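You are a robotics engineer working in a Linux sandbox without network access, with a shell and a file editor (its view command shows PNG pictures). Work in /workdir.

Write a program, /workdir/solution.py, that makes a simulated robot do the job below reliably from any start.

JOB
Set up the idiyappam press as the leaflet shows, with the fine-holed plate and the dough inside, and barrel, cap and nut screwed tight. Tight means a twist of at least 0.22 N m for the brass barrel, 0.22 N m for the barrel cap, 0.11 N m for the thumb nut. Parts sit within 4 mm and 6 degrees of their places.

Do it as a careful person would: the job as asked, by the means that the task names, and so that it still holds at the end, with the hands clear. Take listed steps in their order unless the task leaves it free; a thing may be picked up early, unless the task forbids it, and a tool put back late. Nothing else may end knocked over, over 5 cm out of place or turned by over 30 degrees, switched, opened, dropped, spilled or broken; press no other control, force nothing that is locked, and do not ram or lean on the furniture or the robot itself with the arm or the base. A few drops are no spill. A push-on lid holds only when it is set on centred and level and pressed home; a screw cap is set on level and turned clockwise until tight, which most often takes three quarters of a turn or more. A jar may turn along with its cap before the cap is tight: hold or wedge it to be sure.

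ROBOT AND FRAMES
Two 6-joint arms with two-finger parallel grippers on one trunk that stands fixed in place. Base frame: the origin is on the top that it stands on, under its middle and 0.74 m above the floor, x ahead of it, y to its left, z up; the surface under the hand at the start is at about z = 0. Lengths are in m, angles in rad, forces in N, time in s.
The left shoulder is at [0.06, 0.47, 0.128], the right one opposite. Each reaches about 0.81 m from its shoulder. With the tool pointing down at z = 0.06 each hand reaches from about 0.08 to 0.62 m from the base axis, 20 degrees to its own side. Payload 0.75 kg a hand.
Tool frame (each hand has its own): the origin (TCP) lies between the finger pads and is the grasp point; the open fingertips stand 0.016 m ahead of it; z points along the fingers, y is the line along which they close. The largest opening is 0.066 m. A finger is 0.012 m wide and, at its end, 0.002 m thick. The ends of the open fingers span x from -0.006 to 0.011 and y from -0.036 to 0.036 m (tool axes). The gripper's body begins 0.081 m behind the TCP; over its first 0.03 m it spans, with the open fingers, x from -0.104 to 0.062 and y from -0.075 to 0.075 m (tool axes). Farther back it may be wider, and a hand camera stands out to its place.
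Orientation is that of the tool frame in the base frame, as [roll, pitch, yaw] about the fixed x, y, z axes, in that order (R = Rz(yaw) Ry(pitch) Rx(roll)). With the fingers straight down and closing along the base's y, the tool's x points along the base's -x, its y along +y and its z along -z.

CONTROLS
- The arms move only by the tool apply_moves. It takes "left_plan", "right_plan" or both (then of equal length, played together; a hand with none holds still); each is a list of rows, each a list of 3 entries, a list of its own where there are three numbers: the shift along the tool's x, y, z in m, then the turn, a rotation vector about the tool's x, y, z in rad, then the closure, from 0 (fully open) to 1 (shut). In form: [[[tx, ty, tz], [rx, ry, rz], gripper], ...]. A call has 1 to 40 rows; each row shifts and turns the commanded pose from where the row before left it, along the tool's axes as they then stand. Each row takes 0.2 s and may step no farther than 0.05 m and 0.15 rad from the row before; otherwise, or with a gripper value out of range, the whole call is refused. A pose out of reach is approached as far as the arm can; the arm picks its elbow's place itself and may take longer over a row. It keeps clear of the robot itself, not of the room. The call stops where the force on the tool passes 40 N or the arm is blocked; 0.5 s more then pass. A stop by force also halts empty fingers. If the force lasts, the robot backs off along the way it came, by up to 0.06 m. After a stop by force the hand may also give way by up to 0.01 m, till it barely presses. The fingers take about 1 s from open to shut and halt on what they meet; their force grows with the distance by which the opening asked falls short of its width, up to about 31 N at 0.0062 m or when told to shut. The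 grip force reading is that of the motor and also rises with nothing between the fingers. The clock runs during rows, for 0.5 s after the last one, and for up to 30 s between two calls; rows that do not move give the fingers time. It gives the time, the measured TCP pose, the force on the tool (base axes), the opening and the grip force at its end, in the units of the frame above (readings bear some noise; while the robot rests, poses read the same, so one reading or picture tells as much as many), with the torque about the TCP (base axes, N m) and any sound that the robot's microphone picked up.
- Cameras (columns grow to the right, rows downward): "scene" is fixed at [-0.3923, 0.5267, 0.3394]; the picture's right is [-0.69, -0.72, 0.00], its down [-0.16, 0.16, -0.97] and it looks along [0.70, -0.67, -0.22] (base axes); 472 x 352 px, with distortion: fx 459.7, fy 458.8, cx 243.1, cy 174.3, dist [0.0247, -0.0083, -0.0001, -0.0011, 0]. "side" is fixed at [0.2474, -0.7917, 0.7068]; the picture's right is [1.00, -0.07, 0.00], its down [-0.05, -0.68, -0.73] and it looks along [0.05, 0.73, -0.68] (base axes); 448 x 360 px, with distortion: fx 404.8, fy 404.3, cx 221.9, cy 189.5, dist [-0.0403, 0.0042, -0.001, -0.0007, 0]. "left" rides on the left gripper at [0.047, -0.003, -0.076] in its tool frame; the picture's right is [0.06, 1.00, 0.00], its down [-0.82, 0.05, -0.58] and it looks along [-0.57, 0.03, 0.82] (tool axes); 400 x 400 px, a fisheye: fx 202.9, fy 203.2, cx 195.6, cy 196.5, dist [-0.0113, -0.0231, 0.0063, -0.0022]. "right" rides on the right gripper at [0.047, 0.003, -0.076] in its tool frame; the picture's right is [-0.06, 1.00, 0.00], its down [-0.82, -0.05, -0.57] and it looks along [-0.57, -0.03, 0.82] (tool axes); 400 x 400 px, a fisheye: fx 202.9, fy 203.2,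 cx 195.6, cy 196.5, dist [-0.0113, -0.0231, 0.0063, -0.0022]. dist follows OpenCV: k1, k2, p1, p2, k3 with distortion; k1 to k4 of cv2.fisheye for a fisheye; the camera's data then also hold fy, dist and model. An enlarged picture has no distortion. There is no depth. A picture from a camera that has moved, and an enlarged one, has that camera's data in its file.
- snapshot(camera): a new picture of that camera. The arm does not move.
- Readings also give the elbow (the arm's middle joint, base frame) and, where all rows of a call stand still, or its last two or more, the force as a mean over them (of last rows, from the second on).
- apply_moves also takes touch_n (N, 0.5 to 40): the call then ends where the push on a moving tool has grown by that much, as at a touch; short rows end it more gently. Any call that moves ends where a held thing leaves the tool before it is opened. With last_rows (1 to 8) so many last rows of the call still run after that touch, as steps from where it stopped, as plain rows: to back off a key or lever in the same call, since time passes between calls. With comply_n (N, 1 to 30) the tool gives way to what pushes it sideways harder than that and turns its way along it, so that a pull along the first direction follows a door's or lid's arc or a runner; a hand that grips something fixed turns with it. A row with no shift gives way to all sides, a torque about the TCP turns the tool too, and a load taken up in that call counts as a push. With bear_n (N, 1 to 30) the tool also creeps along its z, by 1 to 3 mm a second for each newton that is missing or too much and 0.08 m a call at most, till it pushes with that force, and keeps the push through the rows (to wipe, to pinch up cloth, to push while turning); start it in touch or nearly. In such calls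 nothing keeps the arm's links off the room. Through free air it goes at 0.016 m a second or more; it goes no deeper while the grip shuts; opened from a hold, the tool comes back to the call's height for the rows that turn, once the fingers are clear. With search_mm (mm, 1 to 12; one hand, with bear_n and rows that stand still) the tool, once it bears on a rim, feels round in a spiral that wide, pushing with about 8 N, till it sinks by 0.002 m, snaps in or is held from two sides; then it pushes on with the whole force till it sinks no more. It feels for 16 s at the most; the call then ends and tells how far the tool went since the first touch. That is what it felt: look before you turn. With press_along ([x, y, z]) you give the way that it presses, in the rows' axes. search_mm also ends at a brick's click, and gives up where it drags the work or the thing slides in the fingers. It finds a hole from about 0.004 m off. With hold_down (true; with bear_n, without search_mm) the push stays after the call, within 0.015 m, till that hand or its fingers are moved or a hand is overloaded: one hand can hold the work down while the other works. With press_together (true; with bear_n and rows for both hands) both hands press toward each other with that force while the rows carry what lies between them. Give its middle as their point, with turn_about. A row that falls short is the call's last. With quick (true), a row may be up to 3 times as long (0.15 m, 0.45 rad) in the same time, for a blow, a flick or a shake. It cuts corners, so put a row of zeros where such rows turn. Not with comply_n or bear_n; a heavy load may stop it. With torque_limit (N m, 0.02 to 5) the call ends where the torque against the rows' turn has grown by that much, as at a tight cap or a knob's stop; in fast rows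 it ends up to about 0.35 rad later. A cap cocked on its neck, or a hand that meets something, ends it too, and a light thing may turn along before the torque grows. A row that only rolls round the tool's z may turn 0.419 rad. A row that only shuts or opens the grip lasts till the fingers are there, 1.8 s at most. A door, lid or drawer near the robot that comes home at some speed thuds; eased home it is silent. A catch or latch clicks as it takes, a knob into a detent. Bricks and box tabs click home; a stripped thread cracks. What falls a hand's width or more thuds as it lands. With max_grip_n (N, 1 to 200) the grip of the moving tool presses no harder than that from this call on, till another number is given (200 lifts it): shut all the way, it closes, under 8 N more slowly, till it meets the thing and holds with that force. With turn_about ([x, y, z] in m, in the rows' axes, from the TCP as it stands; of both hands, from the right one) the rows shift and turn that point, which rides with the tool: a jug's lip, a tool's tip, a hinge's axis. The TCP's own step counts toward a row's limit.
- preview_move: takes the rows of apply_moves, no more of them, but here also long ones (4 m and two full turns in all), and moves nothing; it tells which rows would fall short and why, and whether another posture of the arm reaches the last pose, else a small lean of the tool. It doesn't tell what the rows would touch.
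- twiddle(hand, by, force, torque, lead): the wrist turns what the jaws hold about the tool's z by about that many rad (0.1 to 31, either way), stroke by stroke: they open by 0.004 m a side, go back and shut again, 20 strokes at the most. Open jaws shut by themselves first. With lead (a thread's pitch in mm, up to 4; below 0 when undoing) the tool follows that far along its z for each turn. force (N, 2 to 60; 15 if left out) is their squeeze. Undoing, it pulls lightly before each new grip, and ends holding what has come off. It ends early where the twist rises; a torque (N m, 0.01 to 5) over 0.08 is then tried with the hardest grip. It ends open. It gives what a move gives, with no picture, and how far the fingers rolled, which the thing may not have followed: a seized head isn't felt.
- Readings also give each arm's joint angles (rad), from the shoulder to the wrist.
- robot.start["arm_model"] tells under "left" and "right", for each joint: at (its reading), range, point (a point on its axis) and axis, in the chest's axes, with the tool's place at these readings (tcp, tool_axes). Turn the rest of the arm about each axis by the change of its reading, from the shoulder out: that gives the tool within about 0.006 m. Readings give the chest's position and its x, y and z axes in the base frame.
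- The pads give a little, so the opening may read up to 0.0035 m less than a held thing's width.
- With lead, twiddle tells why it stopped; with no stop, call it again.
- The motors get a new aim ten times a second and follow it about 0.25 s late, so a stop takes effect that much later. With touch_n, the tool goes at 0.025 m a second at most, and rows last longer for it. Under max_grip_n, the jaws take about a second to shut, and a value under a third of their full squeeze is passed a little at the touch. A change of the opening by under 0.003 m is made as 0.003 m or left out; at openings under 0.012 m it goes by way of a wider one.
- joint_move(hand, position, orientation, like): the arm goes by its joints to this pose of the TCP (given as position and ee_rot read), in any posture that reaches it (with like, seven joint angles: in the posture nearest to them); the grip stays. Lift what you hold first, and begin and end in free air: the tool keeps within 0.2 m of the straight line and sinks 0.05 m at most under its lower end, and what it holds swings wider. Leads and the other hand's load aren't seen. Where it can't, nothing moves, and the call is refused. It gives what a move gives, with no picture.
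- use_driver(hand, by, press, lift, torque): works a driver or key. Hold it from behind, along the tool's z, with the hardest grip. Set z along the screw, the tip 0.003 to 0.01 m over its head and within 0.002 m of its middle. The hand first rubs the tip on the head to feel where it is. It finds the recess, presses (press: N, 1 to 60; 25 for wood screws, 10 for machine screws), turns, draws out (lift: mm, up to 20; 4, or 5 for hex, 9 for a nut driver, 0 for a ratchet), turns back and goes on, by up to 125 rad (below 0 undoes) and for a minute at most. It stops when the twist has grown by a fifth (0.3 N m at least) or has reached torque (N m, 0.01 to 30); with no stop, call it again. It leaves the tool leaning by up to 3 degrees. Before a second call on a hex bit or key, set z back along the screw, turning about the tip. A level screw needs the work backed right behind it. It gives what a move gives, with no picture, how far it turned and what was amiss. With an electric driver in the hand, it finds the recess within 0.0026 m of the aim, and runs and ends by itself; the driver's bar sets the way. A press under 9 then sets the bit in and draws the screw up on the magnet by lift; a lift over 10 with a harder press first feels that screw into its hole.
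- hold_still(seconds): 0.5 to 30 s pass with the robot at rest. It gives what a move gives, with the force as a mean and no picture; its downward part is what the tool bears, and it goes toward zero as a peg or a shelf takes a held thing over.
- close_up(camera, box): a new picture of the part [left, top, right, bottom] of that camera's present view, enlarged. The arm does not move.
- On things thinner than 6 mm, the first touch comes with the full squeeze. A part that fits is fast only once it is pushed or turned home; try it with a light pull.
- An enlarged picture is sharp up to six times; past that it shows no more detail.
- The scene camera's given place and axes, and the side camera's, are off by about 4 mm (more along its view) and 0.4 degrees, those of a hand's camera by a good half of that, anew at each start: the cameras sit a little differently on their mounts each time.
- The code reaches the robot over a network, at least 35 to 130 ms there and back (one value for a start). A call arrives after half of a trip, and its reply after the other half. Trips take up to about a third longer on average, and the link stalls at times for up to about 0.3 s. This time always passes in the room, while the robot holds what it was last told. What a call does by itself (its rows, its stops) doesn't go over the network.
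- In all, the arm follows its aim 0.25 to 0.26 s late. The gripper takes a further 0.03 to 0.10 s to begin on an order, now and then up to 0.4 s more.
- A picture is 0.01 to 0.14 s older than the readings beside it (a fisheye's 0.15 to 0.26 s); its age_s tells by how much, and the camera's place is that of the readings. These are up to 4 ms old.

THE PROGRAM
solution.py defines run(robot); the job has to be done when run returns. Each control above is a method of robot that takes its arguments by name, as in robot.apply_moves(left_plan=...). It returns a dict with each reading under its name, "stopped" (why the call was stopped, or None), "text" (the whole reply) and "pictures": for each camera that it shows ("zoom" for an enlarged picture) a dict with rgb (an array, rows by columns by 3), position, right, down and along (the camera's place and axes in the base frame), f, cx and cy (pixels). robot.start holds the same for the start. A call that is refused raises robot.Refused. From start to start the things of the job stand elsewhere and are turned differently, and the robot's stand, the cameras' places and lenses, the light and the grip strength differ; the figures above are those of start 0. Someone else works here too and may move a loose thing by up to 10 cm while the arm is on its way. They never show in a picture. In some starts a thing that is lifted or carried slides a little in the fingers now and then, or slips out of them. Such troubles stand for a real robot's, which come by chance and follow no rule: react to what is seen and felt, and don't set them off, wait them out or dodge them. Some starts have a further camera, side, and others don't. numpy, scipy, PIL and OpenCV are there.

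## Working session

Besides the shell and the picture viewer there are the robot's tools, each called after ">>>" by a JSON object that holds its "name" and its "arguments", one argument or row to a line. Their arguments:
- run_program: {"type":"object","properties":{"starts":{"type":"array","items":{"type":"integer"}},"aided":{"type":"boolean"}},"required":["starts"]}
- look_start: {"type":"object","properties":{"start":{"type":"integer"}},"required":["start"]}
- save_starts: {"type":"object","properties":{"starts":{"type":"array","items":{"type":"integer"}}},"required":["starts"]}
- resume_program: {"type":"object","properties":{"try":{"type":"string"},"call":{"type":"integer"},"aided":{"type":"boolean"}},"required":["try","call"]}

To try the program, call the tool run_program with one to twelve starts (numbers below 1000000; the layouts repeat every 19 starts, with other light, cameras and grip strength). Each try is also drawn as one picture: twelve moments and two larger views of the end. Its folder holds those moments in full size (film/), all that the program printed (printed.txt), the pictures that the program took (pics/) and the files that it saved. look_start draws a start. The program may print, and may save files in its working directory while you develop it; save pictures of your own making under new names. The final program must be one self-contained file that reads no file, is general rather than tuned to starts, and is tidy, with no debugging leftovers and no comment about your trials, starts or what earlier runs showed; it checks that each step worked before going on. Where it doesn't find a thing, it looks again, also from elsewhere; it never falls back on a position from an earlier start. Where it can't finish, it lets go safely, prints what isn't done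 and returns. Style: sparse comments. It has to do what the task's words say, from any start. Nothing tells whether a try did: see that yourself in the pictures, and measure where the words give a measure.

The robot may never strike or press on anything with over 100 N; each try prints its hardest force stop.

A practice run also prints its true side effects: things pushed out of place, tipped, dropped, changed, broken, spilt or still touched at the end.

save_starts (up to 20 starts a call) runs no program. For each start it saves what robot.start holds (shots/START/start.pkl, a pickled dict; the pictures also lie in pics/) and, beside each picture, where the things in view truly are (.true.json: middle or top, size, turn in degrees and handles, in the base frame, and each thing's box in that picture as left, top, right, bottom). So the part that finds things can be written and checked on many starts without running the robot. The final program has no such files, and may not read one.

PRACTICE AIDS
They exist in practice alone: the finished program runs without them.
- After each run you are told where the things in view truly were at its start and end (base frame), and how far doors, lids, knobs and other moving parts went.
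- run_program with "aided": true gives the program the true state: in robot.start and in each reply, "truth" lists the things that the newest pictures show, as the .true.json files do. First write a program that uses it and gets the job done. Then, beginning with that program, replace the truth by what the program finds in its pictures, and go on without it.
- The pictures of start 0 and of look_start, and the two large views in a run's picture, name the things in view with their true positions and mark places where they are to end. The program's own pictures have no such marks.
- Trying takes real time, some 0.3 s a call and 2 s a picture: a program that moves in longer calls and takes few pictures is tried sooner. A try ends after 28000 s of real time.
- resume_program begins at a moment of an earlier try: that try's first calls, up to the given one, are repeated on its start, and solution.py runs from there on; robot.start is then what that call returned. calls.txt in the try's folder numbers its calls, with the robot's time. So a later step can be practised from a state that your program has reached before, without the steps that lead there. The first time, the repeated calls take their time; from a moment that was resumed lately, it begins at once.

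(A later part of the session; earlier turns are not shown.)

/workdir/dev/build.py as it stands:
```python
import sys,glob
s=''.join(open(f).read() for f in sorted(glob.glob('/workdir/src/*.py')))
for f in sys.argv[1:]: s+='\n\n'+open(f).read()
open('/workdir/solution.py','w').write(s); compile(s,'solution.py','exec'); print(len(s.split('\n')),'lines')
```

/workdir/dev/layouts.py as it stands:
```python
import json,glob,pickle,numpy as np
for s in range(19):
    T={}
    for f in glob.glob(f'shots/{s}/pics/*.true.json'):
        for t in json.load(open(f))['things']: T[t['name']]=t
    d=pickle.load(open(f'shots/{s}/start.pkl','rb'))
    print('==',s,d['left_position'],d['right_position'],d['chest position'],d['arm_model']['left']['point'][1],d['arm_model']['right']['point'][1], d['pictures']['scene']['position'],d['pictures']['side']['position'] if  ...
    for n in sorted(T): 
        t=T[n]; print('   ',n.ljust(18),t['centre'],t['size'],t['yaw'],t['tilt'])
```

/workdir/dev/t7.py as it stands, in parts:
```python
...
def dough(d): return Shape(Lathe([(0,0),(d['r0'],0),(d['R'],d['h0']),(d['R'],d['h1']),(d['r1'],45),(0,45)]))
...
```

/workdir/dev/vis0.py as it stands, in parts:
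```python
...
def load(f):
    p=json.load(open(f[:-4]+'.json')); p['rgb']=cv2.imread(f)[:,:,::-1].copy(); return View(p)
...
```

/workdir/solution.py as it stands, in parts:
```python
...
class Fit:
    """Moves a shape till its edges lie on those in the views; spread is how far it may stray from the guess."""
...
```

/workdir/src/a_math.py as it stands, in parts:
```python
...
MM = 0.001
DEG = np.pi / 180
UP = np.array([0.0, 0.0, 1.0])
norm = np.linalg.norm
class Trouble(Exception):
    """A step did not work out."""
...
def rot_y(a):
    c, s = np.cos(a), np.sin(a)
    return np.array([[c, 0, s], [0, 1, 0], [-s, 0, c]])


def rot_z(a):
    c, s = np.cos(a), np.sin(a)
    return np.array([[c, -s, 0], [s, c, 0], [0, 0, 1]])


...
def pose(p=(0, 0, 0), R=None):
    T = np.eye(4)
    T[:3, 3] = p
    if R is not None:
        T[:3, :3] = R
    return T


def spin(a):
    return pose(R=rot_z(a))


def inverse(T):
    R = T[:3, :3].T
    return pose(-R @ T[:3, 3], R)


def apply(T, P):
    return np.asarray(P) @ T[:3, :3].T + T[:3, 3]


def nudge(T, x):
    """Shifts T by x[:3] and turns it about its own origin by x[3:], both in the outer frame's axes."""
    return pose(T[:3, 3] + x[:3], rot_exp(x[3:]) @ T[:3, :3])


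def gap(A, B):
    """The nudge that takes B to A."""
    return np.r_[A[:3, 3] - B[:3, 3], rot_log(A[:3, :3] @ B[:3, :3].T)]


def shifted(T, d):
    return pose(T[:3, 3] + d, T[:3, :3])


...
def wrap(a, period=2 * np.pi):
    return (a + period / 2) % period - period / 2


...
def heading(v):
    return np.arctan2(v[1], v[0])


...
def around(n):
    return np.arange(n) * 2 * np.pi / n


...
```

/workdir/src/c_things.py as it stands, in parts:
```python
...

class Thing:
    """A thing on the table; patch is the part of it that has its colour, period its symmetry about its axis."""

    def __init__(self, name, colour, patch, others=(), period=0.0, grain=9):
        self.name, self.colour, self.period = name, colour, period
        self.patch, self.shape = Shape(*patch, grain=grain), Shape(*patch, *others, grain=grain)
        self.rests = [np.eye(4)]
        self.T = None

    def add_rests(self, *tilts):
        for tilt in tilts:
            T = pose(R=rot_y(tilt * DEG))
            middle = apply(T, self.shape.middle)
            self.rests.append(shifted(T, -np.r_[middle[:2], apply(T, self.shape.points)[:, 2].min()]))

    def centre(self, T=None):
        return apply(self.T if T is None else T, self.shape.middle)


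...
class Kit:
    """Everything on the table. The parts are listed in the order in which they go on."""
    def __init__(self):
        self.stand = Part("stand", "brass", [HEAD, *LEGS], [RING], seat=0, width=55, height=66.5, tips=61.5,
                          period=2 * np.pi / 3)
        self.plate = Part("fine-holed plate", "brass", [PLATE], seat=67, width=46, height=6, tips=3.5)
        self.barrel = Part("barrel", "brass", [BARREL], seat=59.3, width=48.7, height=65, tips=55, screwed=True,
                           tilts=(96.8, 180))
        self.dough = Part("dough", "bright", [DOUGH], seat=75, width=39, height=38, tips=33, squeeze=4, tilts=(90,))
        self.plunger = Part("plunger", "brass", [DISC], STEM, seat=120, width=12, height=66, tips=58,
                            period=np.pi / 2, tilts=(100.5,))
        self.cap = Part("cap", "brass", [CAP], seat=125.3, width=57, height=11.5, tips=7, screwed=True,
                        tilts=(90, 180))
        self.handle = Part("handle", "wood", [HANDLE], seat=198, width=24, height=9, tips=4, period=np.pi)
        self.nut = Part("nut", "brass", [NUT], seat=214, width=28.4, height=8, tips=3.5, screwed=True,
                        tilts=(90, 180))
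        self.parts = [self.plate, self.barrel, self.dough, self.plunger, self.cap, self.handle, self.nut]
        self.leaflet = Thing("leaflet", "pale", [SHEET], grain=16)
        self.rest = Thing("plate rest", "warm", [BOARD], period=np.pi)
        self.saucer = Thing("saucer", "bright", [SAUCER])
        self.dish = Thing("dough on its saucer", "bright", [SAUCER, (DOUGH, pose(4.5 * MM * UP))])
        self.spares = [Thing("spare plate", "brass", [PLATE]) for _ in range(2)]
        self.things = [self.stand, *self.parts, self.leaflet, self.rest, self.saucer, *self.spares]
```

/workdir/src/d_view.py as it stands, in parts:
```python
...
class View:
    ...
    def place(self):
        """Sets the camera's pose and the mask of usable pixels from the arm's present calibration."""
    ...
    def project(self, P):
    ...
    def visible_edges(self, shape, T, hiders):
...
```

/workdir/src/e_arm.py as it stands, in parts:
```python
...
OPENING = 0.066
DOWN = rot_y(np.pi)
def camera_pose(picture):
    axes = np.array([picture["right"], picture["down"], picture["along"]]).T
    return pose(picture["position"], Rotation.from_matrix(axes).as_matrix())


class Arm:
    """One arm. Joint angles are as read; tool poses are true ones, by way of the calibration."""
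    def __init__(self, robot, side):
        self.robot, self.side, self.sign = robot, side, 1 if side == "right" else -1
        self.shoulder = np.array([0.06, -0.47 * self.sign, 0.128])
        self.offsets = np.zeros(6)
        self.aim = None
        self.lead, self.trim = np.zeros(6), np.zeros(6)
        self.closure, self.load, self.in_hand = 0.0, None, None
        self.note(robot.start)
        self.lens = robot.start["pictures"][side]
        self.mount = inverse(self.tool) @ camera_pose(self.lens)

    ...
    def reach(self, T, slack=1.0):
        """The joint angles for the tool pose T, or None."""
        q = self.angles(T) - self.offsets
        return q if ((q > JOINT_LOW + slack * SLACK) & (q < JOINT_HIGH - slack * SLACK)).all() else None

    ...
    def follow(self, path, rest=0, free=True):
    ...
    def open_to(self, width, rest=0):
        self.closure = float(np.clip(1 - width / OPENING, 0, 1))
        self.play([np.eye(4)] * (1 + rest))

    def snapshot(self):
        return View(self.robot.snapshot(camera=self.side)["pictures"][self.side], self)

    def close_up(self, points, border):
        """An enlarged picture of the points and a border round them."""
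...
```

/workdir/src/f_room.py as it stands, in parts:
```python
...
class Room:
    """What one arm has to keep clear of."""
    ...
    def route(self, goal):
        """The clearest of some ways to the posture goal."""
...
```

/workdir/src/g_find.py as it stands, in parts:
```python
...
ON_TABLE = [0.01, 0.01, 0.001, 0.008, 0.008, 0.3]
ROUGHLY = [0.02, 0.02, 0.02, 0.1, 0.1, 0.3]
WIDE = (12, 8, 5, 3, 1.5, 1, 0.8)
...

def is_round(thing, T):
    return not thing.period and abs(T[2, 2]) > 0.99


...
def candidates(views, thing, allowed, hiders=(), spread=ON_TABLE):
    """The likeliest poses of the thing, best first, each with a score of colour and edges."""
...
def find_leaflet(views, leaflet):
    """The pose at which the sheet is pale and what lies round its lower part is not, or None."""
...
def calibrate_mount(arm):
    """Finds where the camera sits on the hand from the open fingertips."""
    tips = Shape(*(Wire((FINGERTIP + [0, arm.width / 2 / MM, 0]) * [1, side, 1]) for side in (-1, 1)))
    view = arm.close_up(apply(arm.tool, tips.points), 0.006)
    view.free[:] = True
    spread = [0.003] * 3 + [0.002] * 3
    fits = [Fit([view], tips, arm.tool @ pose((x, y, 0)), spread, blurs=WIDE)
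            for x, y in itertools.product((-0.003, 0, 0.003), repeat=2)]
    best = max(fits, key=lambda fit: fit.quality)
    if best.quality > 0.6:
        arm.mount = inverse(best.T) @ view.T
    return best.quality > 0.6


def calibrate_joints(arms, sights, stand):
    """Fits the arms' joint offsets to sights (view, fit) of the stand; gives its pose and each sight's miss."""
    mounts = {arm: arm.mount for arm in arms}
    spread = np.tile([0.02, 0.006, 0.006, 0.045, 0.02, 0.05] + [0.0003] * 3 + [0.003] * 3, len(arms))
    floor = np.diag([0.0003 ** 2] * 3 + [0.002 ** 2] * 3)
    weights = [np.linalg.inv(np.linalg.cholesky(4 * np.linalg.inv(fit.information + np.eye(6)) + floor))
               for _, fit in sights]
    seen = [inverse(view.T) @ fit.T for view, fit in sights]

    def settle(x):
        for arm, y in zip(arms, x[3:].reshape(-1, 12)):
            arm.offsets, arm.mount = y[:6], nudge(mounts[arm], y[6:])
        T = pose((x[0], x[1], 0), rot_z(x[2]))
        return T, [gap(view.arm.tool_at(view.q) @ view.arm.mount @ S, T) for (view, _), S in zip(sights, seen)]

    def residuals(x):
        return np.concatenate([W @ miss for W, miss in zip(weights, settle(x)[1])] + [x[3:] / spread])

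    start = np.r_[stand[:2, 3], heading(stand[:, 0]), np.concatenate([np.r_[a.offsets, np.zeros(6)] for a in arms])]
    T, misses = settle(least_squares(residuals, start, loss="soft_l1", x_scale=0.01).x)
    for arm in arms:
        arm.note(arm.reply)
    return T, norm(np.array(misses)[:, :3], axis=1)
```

```bash
cd /workdir && cat dev/t14.py && cat runs/011_start26/calls.txt | head -20 && python3 dev/layouts.py | head -c 100 && python3 - <<'E'
import json,glob
import numpy as np
for s in range(19):
    T={}
    for f in glob.glob(f'/workdir/shots/{s}/pics/*.true.json'):
        for t in json.load(open(f))['things']: T[t['name']]=t
    c=T['press stand']['centre']
    d=[(round(float(np.hypot(c[0]-.06,c[1]-y)),3),round(float(abs(np.arctan2(c[1]-y,c[0]-.06))),2)) for y in (.47,-.47)]
    print(s,c[:2],d,len(T),[n for n in ('press stand','fine-holed plate','brass barrel','dough roll','brass plunger','barrel cap','cross handle','thumb nut','leaflet') if n not in T])
E
```

```text
exec(open('/workdir/dev/off.py').read())
S=Shape(RING,HEAD,*LEGS); out={}; ims=[]
for run in SURVEYS:
    rb,A,V,truth=survey(run); W0=true_pose(truth['press stand']); obs=[]
    for v in V['stand']:
        f=max((Fit([v],S,shifted(W0,[dx,dy,0]),[0.02]*3+[0.1]*3,blurs=(12,8,5,3,1.5,1,0.8)) for dx,dy in((0,0),(0.01,0.01),(-0.01,0.01),(0.01,-0.01),(-0.01,-0.01))),key=lambda f:f.quality)
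        if f.quality>0.55: obs.append((v,inverse(v.T)@f.T,f))
        if run==SURVEYS[0] and len(ims)<4: ims.append(draw(v,[(S,f.T)],1))
    M0={h:a.mount.copy() for h,a in A.items()}
    def res(x,raw=False):
        W=nudge(W0,np.r_[x[24:26],0,0,0,x[26]]); R=[]
        for v,C,f in obs:
            y=x[:12] if v.arm.side=='left' else x[12:24]
            e=gap(v.arm.chain(v.q+y[:6])[2]@nudge(M0[v.arm.side],y[6:])@C,W)
            R.append(e if raw else np.linalg.solve(np.linalg.cholesky(np.linalg.inv(f.information)*4+np.diag([0.0003**2]*3+[0.002**2]*3)),e))
        return np.array(R) if raw else np.r_[np.concatenate(R),x[:24]/np.tile([0.012,0.012,0.012,0.02,0.03,0.05]+[0.003]*3+[0.005]*3,2)]
    s=least_squares(res,np.zeros(27),loss='soft_l1',x_scale=0.01); x=s.x; e=res(x,True)
    print(run,len(obs),'q',np.round(np.mean([o[2].quality for o in obs]),2),'rms',np.sqrt((e**2).mean(0))*([1e3]*3+[57]*3),'stand err',x[24:]*[1e3,1e3,57])
    for k,h in enumerate(A):
        y=x[12*k:12*k+12]; print('    ',h,y[:6]/DEG,y[6:9]*1e3,y[9:]/DEG); out[run,h]=(y[:6],nudge(M0[h],y[6:]),M0[h])
pickle.dump(out,open('/workdir/dev/cal011.pkl','wb'))
rb,A,V,truth=survey(SURVEYS[0]); ims+=[draw(v,[],1) for v in V['fingers']]+[draw(v,[],1) for v in V['survey'][1:5]]
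mont(ims,'/tmp/m.png',4,1)
1 0.8 s joint_move
2 5.0 s apply_moves
3 5.8 s joint_move
4 7.7 s apply_moves
5 9.1 s apply_moves
6 9.2 s close_up
7 11.0 s apply_moves
8 11.1 s close_up
9 12.4 s apply_moves
10 14.2 s apply_moves
11 14.3 s snapshot
12 16.5 s apply_moves
13 16.6 s snapshot
14 18.4 s apply_moves
15 18.4 s snapshot
16 25.7 s apply_moves
17 25.7 s close_up
18 27.9 s apply_moves
19 28.0 s close_up
20 30.0 s apply_moves
== 0 [0.3466, 0.0634, 0.2279] [0.2927, -0.1981, 0.2983] [0.0001, -0.0001, 0.1279] [0.06, 0.47, 0.0] 0 [0.288, -0.08] [(0.595, 1.18), (0.452, 1.04)] 13 []
1 [0.233, 0.105] [(0.404, 1.13), (0.6, 1.28)] 13 []
2 [0.267, -0.09] [(0.597, 1.22), (0.433, 1.07)] 13 []
3 [0.181, 0.004] [(0.481, 1.32), (0.489, 1.32)] 13 []
4 [0.234, 0.031] [(0.472, 1.19), (0.53, 1.24)] 13 []
5 [0.188, 0.008] [(0.479, 1.3), (0.495, 1.31)] 13 []
6 [0.223, -0.086] [(0.579, 1.29), (0.417, 1.17)] 13 []
7 [0.16, -0.055] [(0.534, 1.38), (0.427, 1.33)] 14 []
8 [0.276, 0.011] [(0.507, 1.13), (0.527, 1.15)] 13 []
9 [0.162, 0.047] [(0.435, 1.33), (0.527, 1.38)] 13 []
10 [0.229, -0.105] [(0.599, 1.28), (0.402, 1.14)] 11 ['leaflet']
11 [0.199, 0.04] [(0.452, 1.26), (0.529, 1.3)] 13 []
12 [0.258, -0.102] [(0.605, 1.24), (0.418, 1.08)] 13 []
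13 [0.258, -0.046] [(0.553, 1.2), (0.468, 1.13)] 13 []
14 [0.287, 0.013] [(0.51, 1.11), (0.534, 1.13)] 13 []
15 [0.186, -0.031] [(0.517, 1.32), (0.457, 1.29)] 13 []
16 [0.326, -0.054] [(0.588, 1.1), (0.494, 1.0)] 13 []
17 [0.332, 0.069] [(0.485, 0.97), (0.604, 1.1)] 13 []
18 [0.39, -0.024] [(0.594, 0.98), (0.555, 0.93)] 13 []Traceback (most recent call last):
  File "/workdir/dev/layouts.py", line 9, in <module>
    t=T[n]; print('   ',n.ljust(18),t['centre'],t['size'],t['yaw'],t['tilt'])
            ~~~~~^^^^^^^^^^^^^^^^^^^^^^^^^^^^^^^^^^^^^^^^^^^^^^^^^^^^^^^^^^^^
BrokenPipeError: [Errno 32] Broken pipe
```

```bash
cd /workdir && python3 dev/layouts.py 2>/dev/null | grep == | cut -c1-140 | awk '{print $9,$10,$11,$12,$13,$14}' | sort | uniq -c; python3 - <<'E'
import pickle,glob
for f in sorted(glob.glob('/workdir/runs/011*/log.pkl'))[:9]:
    s=pickle.load(open(f,'rb'))[0][2]; print(f.split('/')[-2],s['chest position'],list(s['pictures']))
print(s.keys())
E
```

```text
      1 [-0.0, -0.0, 0.1278] [0.06, 0.47, 0.0]
      1 [-0.0, -0.0001, 0.128] [0.06, 0.47, 0.0]
      1 [-0.0, -0.0002, 0.1279] [0.06, 0.47, 0.0]
      1 [-0.0, -0.0002, 0.1281] [0.06, 0.47, 0.0]
      1 [-0.0, -0.0002, 0.128] [0.06, 0.47, 0.0]
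      1 [-0.0001, -0.0001, 0.1279] [0.06, 0.47, 0.0]
      1 [-0.0001, 0.0001, 0.1279] [0.06, 0.47, 0.0]
      1 [-0.0001, 0.0001, 0.1281] [0.06, 0.47, 0.0]
      1 [-0.0002, -0.0, 0.1279] [0.06, 0.47, 0.0]
      1 [-0.0002, -0.0001, 0.1278] [0.06, 0.47, 0.0]
      1 [0.0, 0.0001, 0.1279] [0.06, 0.47, 0.0]
      1 [0.0, 0.0001, 0.128] [0.06, 0.47, 0.0]
      1 [0.0001, -0.0, 0.1279] [0.06, 0.47, 0.0]
      1 [0.0001, -0.0, 0.1281] [0.06, 0.47, 0.0]
      2 [0.0001, -0.0, 0.128] [0.06, 0.47, 0.0]
      1 [0.0001, -0.0001, 0.1279] [0.06, 0.47, 0.0]
      1 [0.0001, 0.0, 0.128] [0.06, 0.47, 0.0]
      1 [0.0001, 0.0001, 0.1281] [0.06, 0.47, 0.0]
011_start20 [0.0001, -0.0, 0.128] ['scene', 'right', 'left', 'side']
011_start22 [-0.0001, 0.0, 0.1279] ['scene', 'right', 'left', 'side']
011_start23 [-0.0002, 0.0001, 0.1281] ['scene', 'right', 'left', 'side']
011_start24 [0.0001, 0.0001, 0.128] ['scene', 'right', 'left', 'side']
011_start26 [0.0001, 0.0, 0.1281] ['scene', 'right', 'left', 'side']
011_start29 [-0.0002, 0.0001, 0.1279] ['scene', 'right', 'left', 'side']
011_start30 [-0.0, -0.0001, 0.1279] ['scene', 'right', 'left', 'side']
011_start34 [-0.0, -0.0, 0.128] ['scene', 'right', 'left', 'side']
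011_start37 [0.0001, -0.0, 0.1281] ['scene', 'right', 'left', 'side']
dict_keys(['stopped', 'text', 'time_s', 'left_position', 'left_ee_rot', 'left_ft_force', 'left_moment', 'left_gripper_width', 'left_grip_force', 'left_joint angles', 'left_elbow', 'right_position', 'right_ee_rot', 'right_ft_force', 'right_moment', 'right_gripper_width', 'right_grip_force', 'right_joint angles', 'right_elbow', 'chest position', 'chest axes', 'truth', 'arm_model', 'pictures'])
```

```bash
cd /workdir && cat > src/h_cell.py <<'E'


# ---------------------------------------------------------------- the work place

SURVEY = [(0.38, 0.38, 0), (0.32, 0.12, 0), (0.19, 0.1, np.pi), (0.2, 0.3, np.pi)]
SECOND_SURVEY = [(0.17, 0.2, 0), (0.3, 0.56, 0), (0.42, 0.2, 0), (0.3, 0.2, np.pi), (0.1, 0.22, -2.4),
                 (0.26, 0.55, np.pi)]
SURE = 0.48


class Cell:
    """The two arms and what is known of the things round them."""

    def __init__(self, robot):
        self.kit = Kit()
        self.arms = [Arm(robot, "left"), Arm(robot, "right")]
        self.fitted = []

    def other(self, arm):
        return self.arms[arm is self.arms[0]]

    def known(self, *without):
        return [thing for thing in self.kit.things if thing.T is not None and thing not in without]

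    def hiders(self, *without):
        return [(thing.shape, thing.T) for thing in self.known(*without)]

    def room(self, arm, *without):
        wall = 0.6 if self.kit.leaflet.T is None else self.kit.leaflet.T[0, 3] + 0.085
        return Room(arm, self.other(arm), self.known(arm.load, *without), wall)

    def travel(self, arm, T):
        q = arm.reach(T, 0)
        if q is None:
            raise Trouble(f"the {arm.side} arm does not reach its place")
        arm.follow(self.room(arm).route(q), rest=2)

    def park(self, arm):
        T = pose((0.3, -0.5 * arm.sign, 0.25), DOWN)
        if norm(gap(T, arm.tool)[:3]) > 0.02:
            self.travel(arm, T)

    def survey(self, spots):
        views = []
        for arm in self.arms:
            self.park(self.other(arm))
            for x, y, yaw in spots:
                try:
                    self.travel(arm, pose((x, -y * arm.sign, 0.25), rot_z(-yaw * arm.sign) @ DOWN))
                    views.append(arm.snapshot())
                except Trouble:
                    continue
        return views

    def is_vacant(self, spot, thing):
        """Whether a patch of colour at the spot can be this thing, and not the leaflet or one already found."""
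        if spot[0] < -0.09 or abs(spot[1]) > 0.66:
            return False
        if self.kit.leaflet.T is not None:
            x, y, _ = apply(inverse(self.kit.leaflet.T), spot)
            if y > 0.1 or (abs(x) < 0.23 and y > -0.1):
                return False
        others = self.known(thing, self.kit.leaflet, self.kit.saucer)
        return all(other.shape.tree.query(apply(inverse(other.T), spot))[0] > 0.012
                   and norm(spot[:2] - other.centre()[:2]) > 0.02 for other in others)

    def find(self, views, thing):
        found = candidates(views, thing, lambda spot: self.is_vacant(spot, thing), self.hiders(thing))
        thing.T = found[0][1] if found and found[0][0] > SURE else None
        return thing.T is not None

    def viewpoints(self, arm, count):
        """Postures, as unlike each other as may be, from which the stand is in full view."""
        middle, room, pool = self.kit.stand.centre(), self.room(arm), []
        for tilt, turn, roll, distance in itertools.product((0, 0.35, 0.7), np.arange(-2, 3) * 0.6, around(8),
                                                            (0.17, 0.22)):
            R = rot_z(heading(middle - arm.shoulder) + turn) @ rot_y(np.pi - tilt) @ rot_z(roll)
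            T = pose(middle, R) @ pose((-0.045, 0, -distance))
            q = arm.reach(T)
            if q is not None and T[2, 3] > 0.16 and T[0, 3] > 0.12 and room.gap(q, OPENING) > 0.035:
                pool.append(q)
        scaled = np.array(pool) * [2, 2, 2, 1.5, 1.5, 0.5]
        chosen = [0]
        while len(chosen) < count:
            chosen.append(np.min([norm(scaled - scaled[i], axis=1) for i in chosen], 0).argmax())
        return sorted((pool[i] for i in chosen), key=lambda q: q[5])

    def sight_stand(self, arm, border):
        stand = self.kit.stand
        view = arm.close_up(apply(stand.T, stand.shape.points), border)
        fit = Fit([view], stand.shape, stand.T, ROUGHLY, blurs=WIDE)
        if fit.quality < 0.6:
            for _, T in candidates([view], stand, lambda spot: True, spread=ROUGHLY)[:1]:
                fit = Fit([view], stand.shape, matched(stand, T, stand.T), ROUGHLY, blurs=WIDE)
        return (view, fit) if fit.quality > 0.5 else None

    def calibrate(self):
        """Learns the arms' joint offsets by looking at the stand from many postures; tells whether they agree."""
        stand, sights, misses = self.kit.stand, [], []
        for arm in self.arms[::-1]:
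            self.park(self.other(arm))
            for i, q in enumerate(self.viewpoints(arm, 8)):
                try:
                    arm.follow(self.room(arm).route(q), rest=2)
                except Trouble:
                    continue
                sight = self.sight_stand(arm, 0.04 if i < 3 else 0.015)
                if sight:
                    sights.append(sight)
                    stand.T, misses = calibrate_joints(self.arms, sights, stand.T)
        counts = [sum(view.arm is arm and miss < 2 * MM for (view, _), miss in zip(sights, misses))
                  for arm in self.arms]
        return min(counts) >= 6

    def locate_loose(self, views):
        kit = self.kit
        for thing in (kit.rest, kit.barrel, kit.cap, kit.plunger, kit.nut, kit.handle):
            if thing.T is None:
                self.find(views, thing)
        if kit.dough.T is None and self.find(views, kit.dish):
            kit.saucer.T, kit.dough.T = kit.dish.T, shifted(kit.dish.T, SAUCER_FLOOR * UP)
        if kit.rest.T is not None and kit.plate.T is None:
            for plate, x in zip([kit.plate, *kit.spares], PEGS):
                plate.T = Fit(views, plate.shape, kit.rest.T @ pose((x, 0, PEG_TOP)), ON_TABLE, blurs=(3, 2, 1)).T

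    def prepare(self):
        kit = self.kit
        for arm in self.arms:
            self.park(arm)
            arm.open_to(OPENING, rest=1)
            calibrate_mount(arm)
        views = self.survey(SURVEY)
        kit.leaflet.T = find_leaflet(views, kit.leaflet)
        kit.stand.T = max((c for view in views for c in candidates([view], kit.stand, lambda spot: self.is_vacant(spot, kit.stand))),
                          key=lambda c: c[0])[1]
        print("calibrated", self.calibrate())
        for view in views:
            view.place()
        kit.leaflet.T = find_leaflet(views, kit.leaflet)
        self.locate_loose(views)
E
python3 - <<'E'
s=open('/workdir/src/g_find.py').read()
s=s.replace('''def is_round(''','''def matched(thing, T, like):
    """T turned about its own axis, as far as the thing's symmetry allows, to be most like another pose."""
    turn = heading(like[:3, 0] @ T[:3, :3])
    return T @ spin(turn - wrap(turn, thing.period) if thing.period else turn)


def is_round(''')
s=s.replace('''    mounts = {arm: arm.mount for arm in arms}
''','')
s=s.replace('''    spread = np.tile([0.02, 0.006, 0.006, 0.045, 0.02, 0.05] + [0.0003] * 3 + [0.003] * 3, len(arms))''','''    spread = np.tile([0.02, 0.006, 0.006, 0.045, 0.02, 0.05] + [0.0004] * 3 + [0.003] * 3, len(arms))''')
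s=s.replace("nudge(mounts[arm], y[6:])","nudge(arm.seen_mount, y[6:])")
s=s.replace("        arm.mount = inverse(best.T) @ view.T\n","        arm.mount = arm.seen_mount = inverse(best.T) @ view.T\n")
open('/workdir/src/g_find.py','w').write(s)
s=open('/workdir/src/e_arm.py').read()
s=s.replace("self.mount = inverse(self.tool) @ camera_pose(self.lens)","self.mount = self.seen_mount = inverse(self.tool) @ camera_pose(self.lens)")
open('/workdir/src/e_arm.py','w').write(s)
s=open('/workdir/src/c_things.py').read()
s=s.replace('''

class Thing:''','''SAUCER_FLOOR, PEG_TOP, PEGS = 4.5 * MM, 22 * MM, (0, -0.08, 0.08)


class Thing:''',1).replace("pose(4.5 * MM * UP)","pose(SAUCER_FLOOR * UP)")
open('/workdir/src/c_things.py','w').write(s)
E
cat > dev/o_dev.py <<'E'
import pickle, os, time, traceback, glob
np.set_printoptions(suppress=True,linewidth=200,precision=2)
NM={'stand':'press stand','plate rest':'plate rest','barrel':'brass barrel','cap':'barrel cap','plunger':'brass plunger','nut':'thumb nut','handle':'cross handle','dough':'dough roll','fine-holed plate':'fine-holed plate','leaflet':'leaflet','saucer':'steel saucer'}
def true_pose(t):
    T=pose(t['centre'],rot_z(t['yaw']*DEG)@rot_y((t.get('tilt') or 0)*DEG)); return T@pose((0,0,-t['size'][2]/2))
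class Log:
    def __init__(s,robot,n=0): s.r=robot; s.n=n; s.log=[]; s.start=robot.start; s.Refused=robot.Refused; s.truth={}; s._add('start',{},robot.start)
    def _add(s,n,k,r):
        d={a:b for a,b in r.items() if a!='pictures'}; d['pictures']={}; d['call']=s.n
        for t in r.get('truth') or []: s.truth[t['name']]=t
        for c,p in r.get('pictures',{}).items():
            f=sorted((x for x in os.listdir('pics') if x.endswith('_'+c+'.png')),key=lambda x:int(x.split('_')[0]))
            d['pictures'][c]=dict({a:b for a,b in p.items() if a!='rgb'},file=f[-1] if f else None); p['file']=f[-1] if f else None
        s.log.append((n,k,d))
    def __getattr__(s,n):
        if n.startswith('__'): raise AttributeError(n)
        def f(**k):
            s.n+=1
            try: r=getattr(s.r,n)(**k)
            except s.Refused as e: print('REFUSED',n,e); raise
            s._add(n,k,r); return r
        return f
    def save(s): pickle.dump(s.log,open('log.pkl','wb'))
RB=None
def state(J):
    K=J.kit; ix=lambda t:None if t is None else K.things.index(t)
    return dict(T=[t.T for t in K.things],fitted=[ix(t) for t in J.fitted],n=RB.n,time=RB.log[-1][2].get('time_s'),
        arms=[dict({k:v for k,v in a.__dict__.items() if k not in('robot','load','reply')},load=ix(a.load),reply={k:v for k,v in a.reply.items() if k!='pictures'}) for a in J.arms])
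def ckpt(J,name):
    pickle.dump(state(J),open(f'ck_{RB.n}.pkl','wb')); print(f'-- {name}: call {RB.n}, t {J.arms[0].reply["time_s"]:.0f}/{J.arms[1].reply["time_s"]:.0f}')
def restore(cls,robot,path):
    s=pickle.load(open(path,'rb')); robot.n=s['n']; robot.start=dict(robot.start,**{k:v for a in s['arms'] for k,v in a['reply'].items() if k not in robot.start}); robot.start['pictures']={a['side']:a['lens'] for a in s['arms']}
    J=cls(robot); K=J.kit
    for t,T in zip(K.things,s['T']): t.T=T
    J.fitted=[K.things[i] for i in s['fitted']]
    for a,d in zip(J.arms,s['arms']): a.__dict__.update(d); a.load=None if d['load'] is None else K.things[d['load']]
    return J
def errs(J,only=None):
    out=[]
    for t in J.kit.things:
        if only and t not in only: continue
        if t.name in NM and NM[t.name] in RB.truth:
            if t.T is None: out.append(t.name+' NONE'); continue
            W=RB.truth[NM[t.name]]; out.append(f'{t.name[:7]} {((t.centre()-W["centre"])*1e3).round().astype(int)}')
    return ' '.join(out)
def overlay(v,items,name=None,k=1):
    im=cv2.resize(v.rgb[:,:,::-1].copy(),None,fx=k,fy=k,interpolation=cv2.INTER_CUBIC)
    for i,(shape,T) in enumerate(items):
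        X=v.visible_edges(shape,T,[h for j,h in enumerate(items) if j!=i])[0]
        for u in v.project(apply(T,X)):
            u=np.round((u+0.5)*k-0.5).astype(int); im[u[1],u[0]]=(255,0,255); im[u[1],u[0]+1]=(255,255,0)
    if name: cv2.imwrite(name,im)
    return im
def run(robot):
    global RB
    RB=Log(robot)
    try: go(RB)
    except Exception: print(traceback.format_exc()[-1200:])
    finally: RB.save()
E
cat > dev/o_a.py <<'E'
def go(robot):
    _cj=calibrate_joints
    def cj(*a):
        T,m=_cj(*a); cj.last=(m,[f.quality for v,f in a[1]]); return T,m
    globals()['calibrate_joints']=cj
    _cm=calibrate_mount
    def cm(a):
        M=a.mount; r=_cm(a); print('mount',r,gap(a.mount,M)[:3]*1e3); return r
    globals()['calibrate_mount']=cm
    J=Cell(robot); J.prepare(); print((cj.last[0]*1e3).round(1),np.array(cj.last[1])); print([a.offsets/DEG for a in J.arms]); print(errs(J)); ckpt(J,'prepared')
E
python3 dev/build.py dev/o_dev.py dev/o_a.py
```

```text
1131 lines
```

>>> {"name": "run_program", "arguments": {
  "starts": [0],
  "aided": true
}}

```text
start 0: the program ran to its end; ended at 114 s after 58 calls; force stops 0; side effects: none; picture: runs/012_start0/film.png
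truly, at the start (base frame, m): press stand middle [0.288, -0.08, 0.036], turned -119.0 degrees; fine-holed plate middle [0.416, 0.177, 0.026], turned -92.0 degrees; dough roll middle [0.211, 0.283, 0.027], turned -58.0 degrees; brass plunger middle [0.253, -0.29, 0.053], turned 158.0 degrees; cross handle middle [0.437, -0.178, 0.008], turned -89.0 degrees; brass barrel middle [0.24, 0.124, 0.029], turned 37.0 degrees; barrel cap middle [0.287, -0.397, 0.012], turned 59.0 degrees; thumb nut middle [0.536, -0.312, 0.01], turned -102.0 degrees; slotted plate middle [0.413, 0.097, 0.026], turned -62.0 degrees; plate rest middle [0.416, 0.177, 0.011], turned -92.0 degrees; star plate middle [0.418, 0.257, 0.026], turned -92.0 degrees; leaflet middle [0.645, -0.022, 0.133], turned -84.0 degrees; steel saucer middle [0.211, 0.283, 0.006], turned -58.0 degrees
truly, at the end (base frame, m): press stand middle [0.288, -0.08, 0.036], turned -119.0 degrees; fine-holed plate middle [0.416, 0.177, 0.026], turned -92.0 degrees; dough roll middle [0.211, 0.283, 0.027], turned -58.0 degrees; brass plunger middle [0.253, -0.29, 0.053], turned 158.0 degrees; cross handle middle [0.437, -0.178, 0.008], turned -89.0 degrees; brass barrel middle [0.24, 0.124, 0.029], turned 37.0 degrees; barrel cap middle [0.287, -0.397, 0.012], turned 59.0 degrees; thumb nut middle [0.536, -0.312, 0.01], turned -102.0 degrees; slotted plate middle [0.413, 0.097, 0.026], turned -62.0 degrees; plate rest middle [0.416, 0.177, 0.011], turned -92.0 degrees; star plate middle [0.418, 0.257, 0.026], turned -92.0 degrees; steel saucer middle [0.211, 0.283, 0.006], turned -58.0 degrees; leaflet middle [0.645, -0.022, 0.133], turned -84.0 degrees
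mount True [-3.28  1.11  2.5 ]
mount True [-0.44  0.42  2.72]
calibrated True
[0.5 0.4 0.4 0.5 0.3 0.5 0.2 0.3 0.4 0.4 0.4 0.2 0.1 0.3 0.3 0.4] [0.76 0.75 0.76 0.75 0.79 0.75 0.76 0.75 0.74 0.75 0.75 0.74 0.75 0.75 0.74 0.74]
[array([ 0.04,  0.4 , -0.06, -0.55, -0.41, -1.97]), array([ 0.01,  0.15,  0.32, -0.5 , -0.99, -3.12])]
stand [ 2 -1  0] fine-ho [ 0  0 -2] barrel [ 1  0 -1] dough [ 1  1 -2] plunger [ 2  0 -1] cap [ 2 -1 -3] handle [ 1 -1 -1] nut [ 1 -1 -1] leaflet [-2  0  0] plate r [-1  0 -8] saucer [ 1  1 -2]
-- prepared: call 58, t 114/81
```

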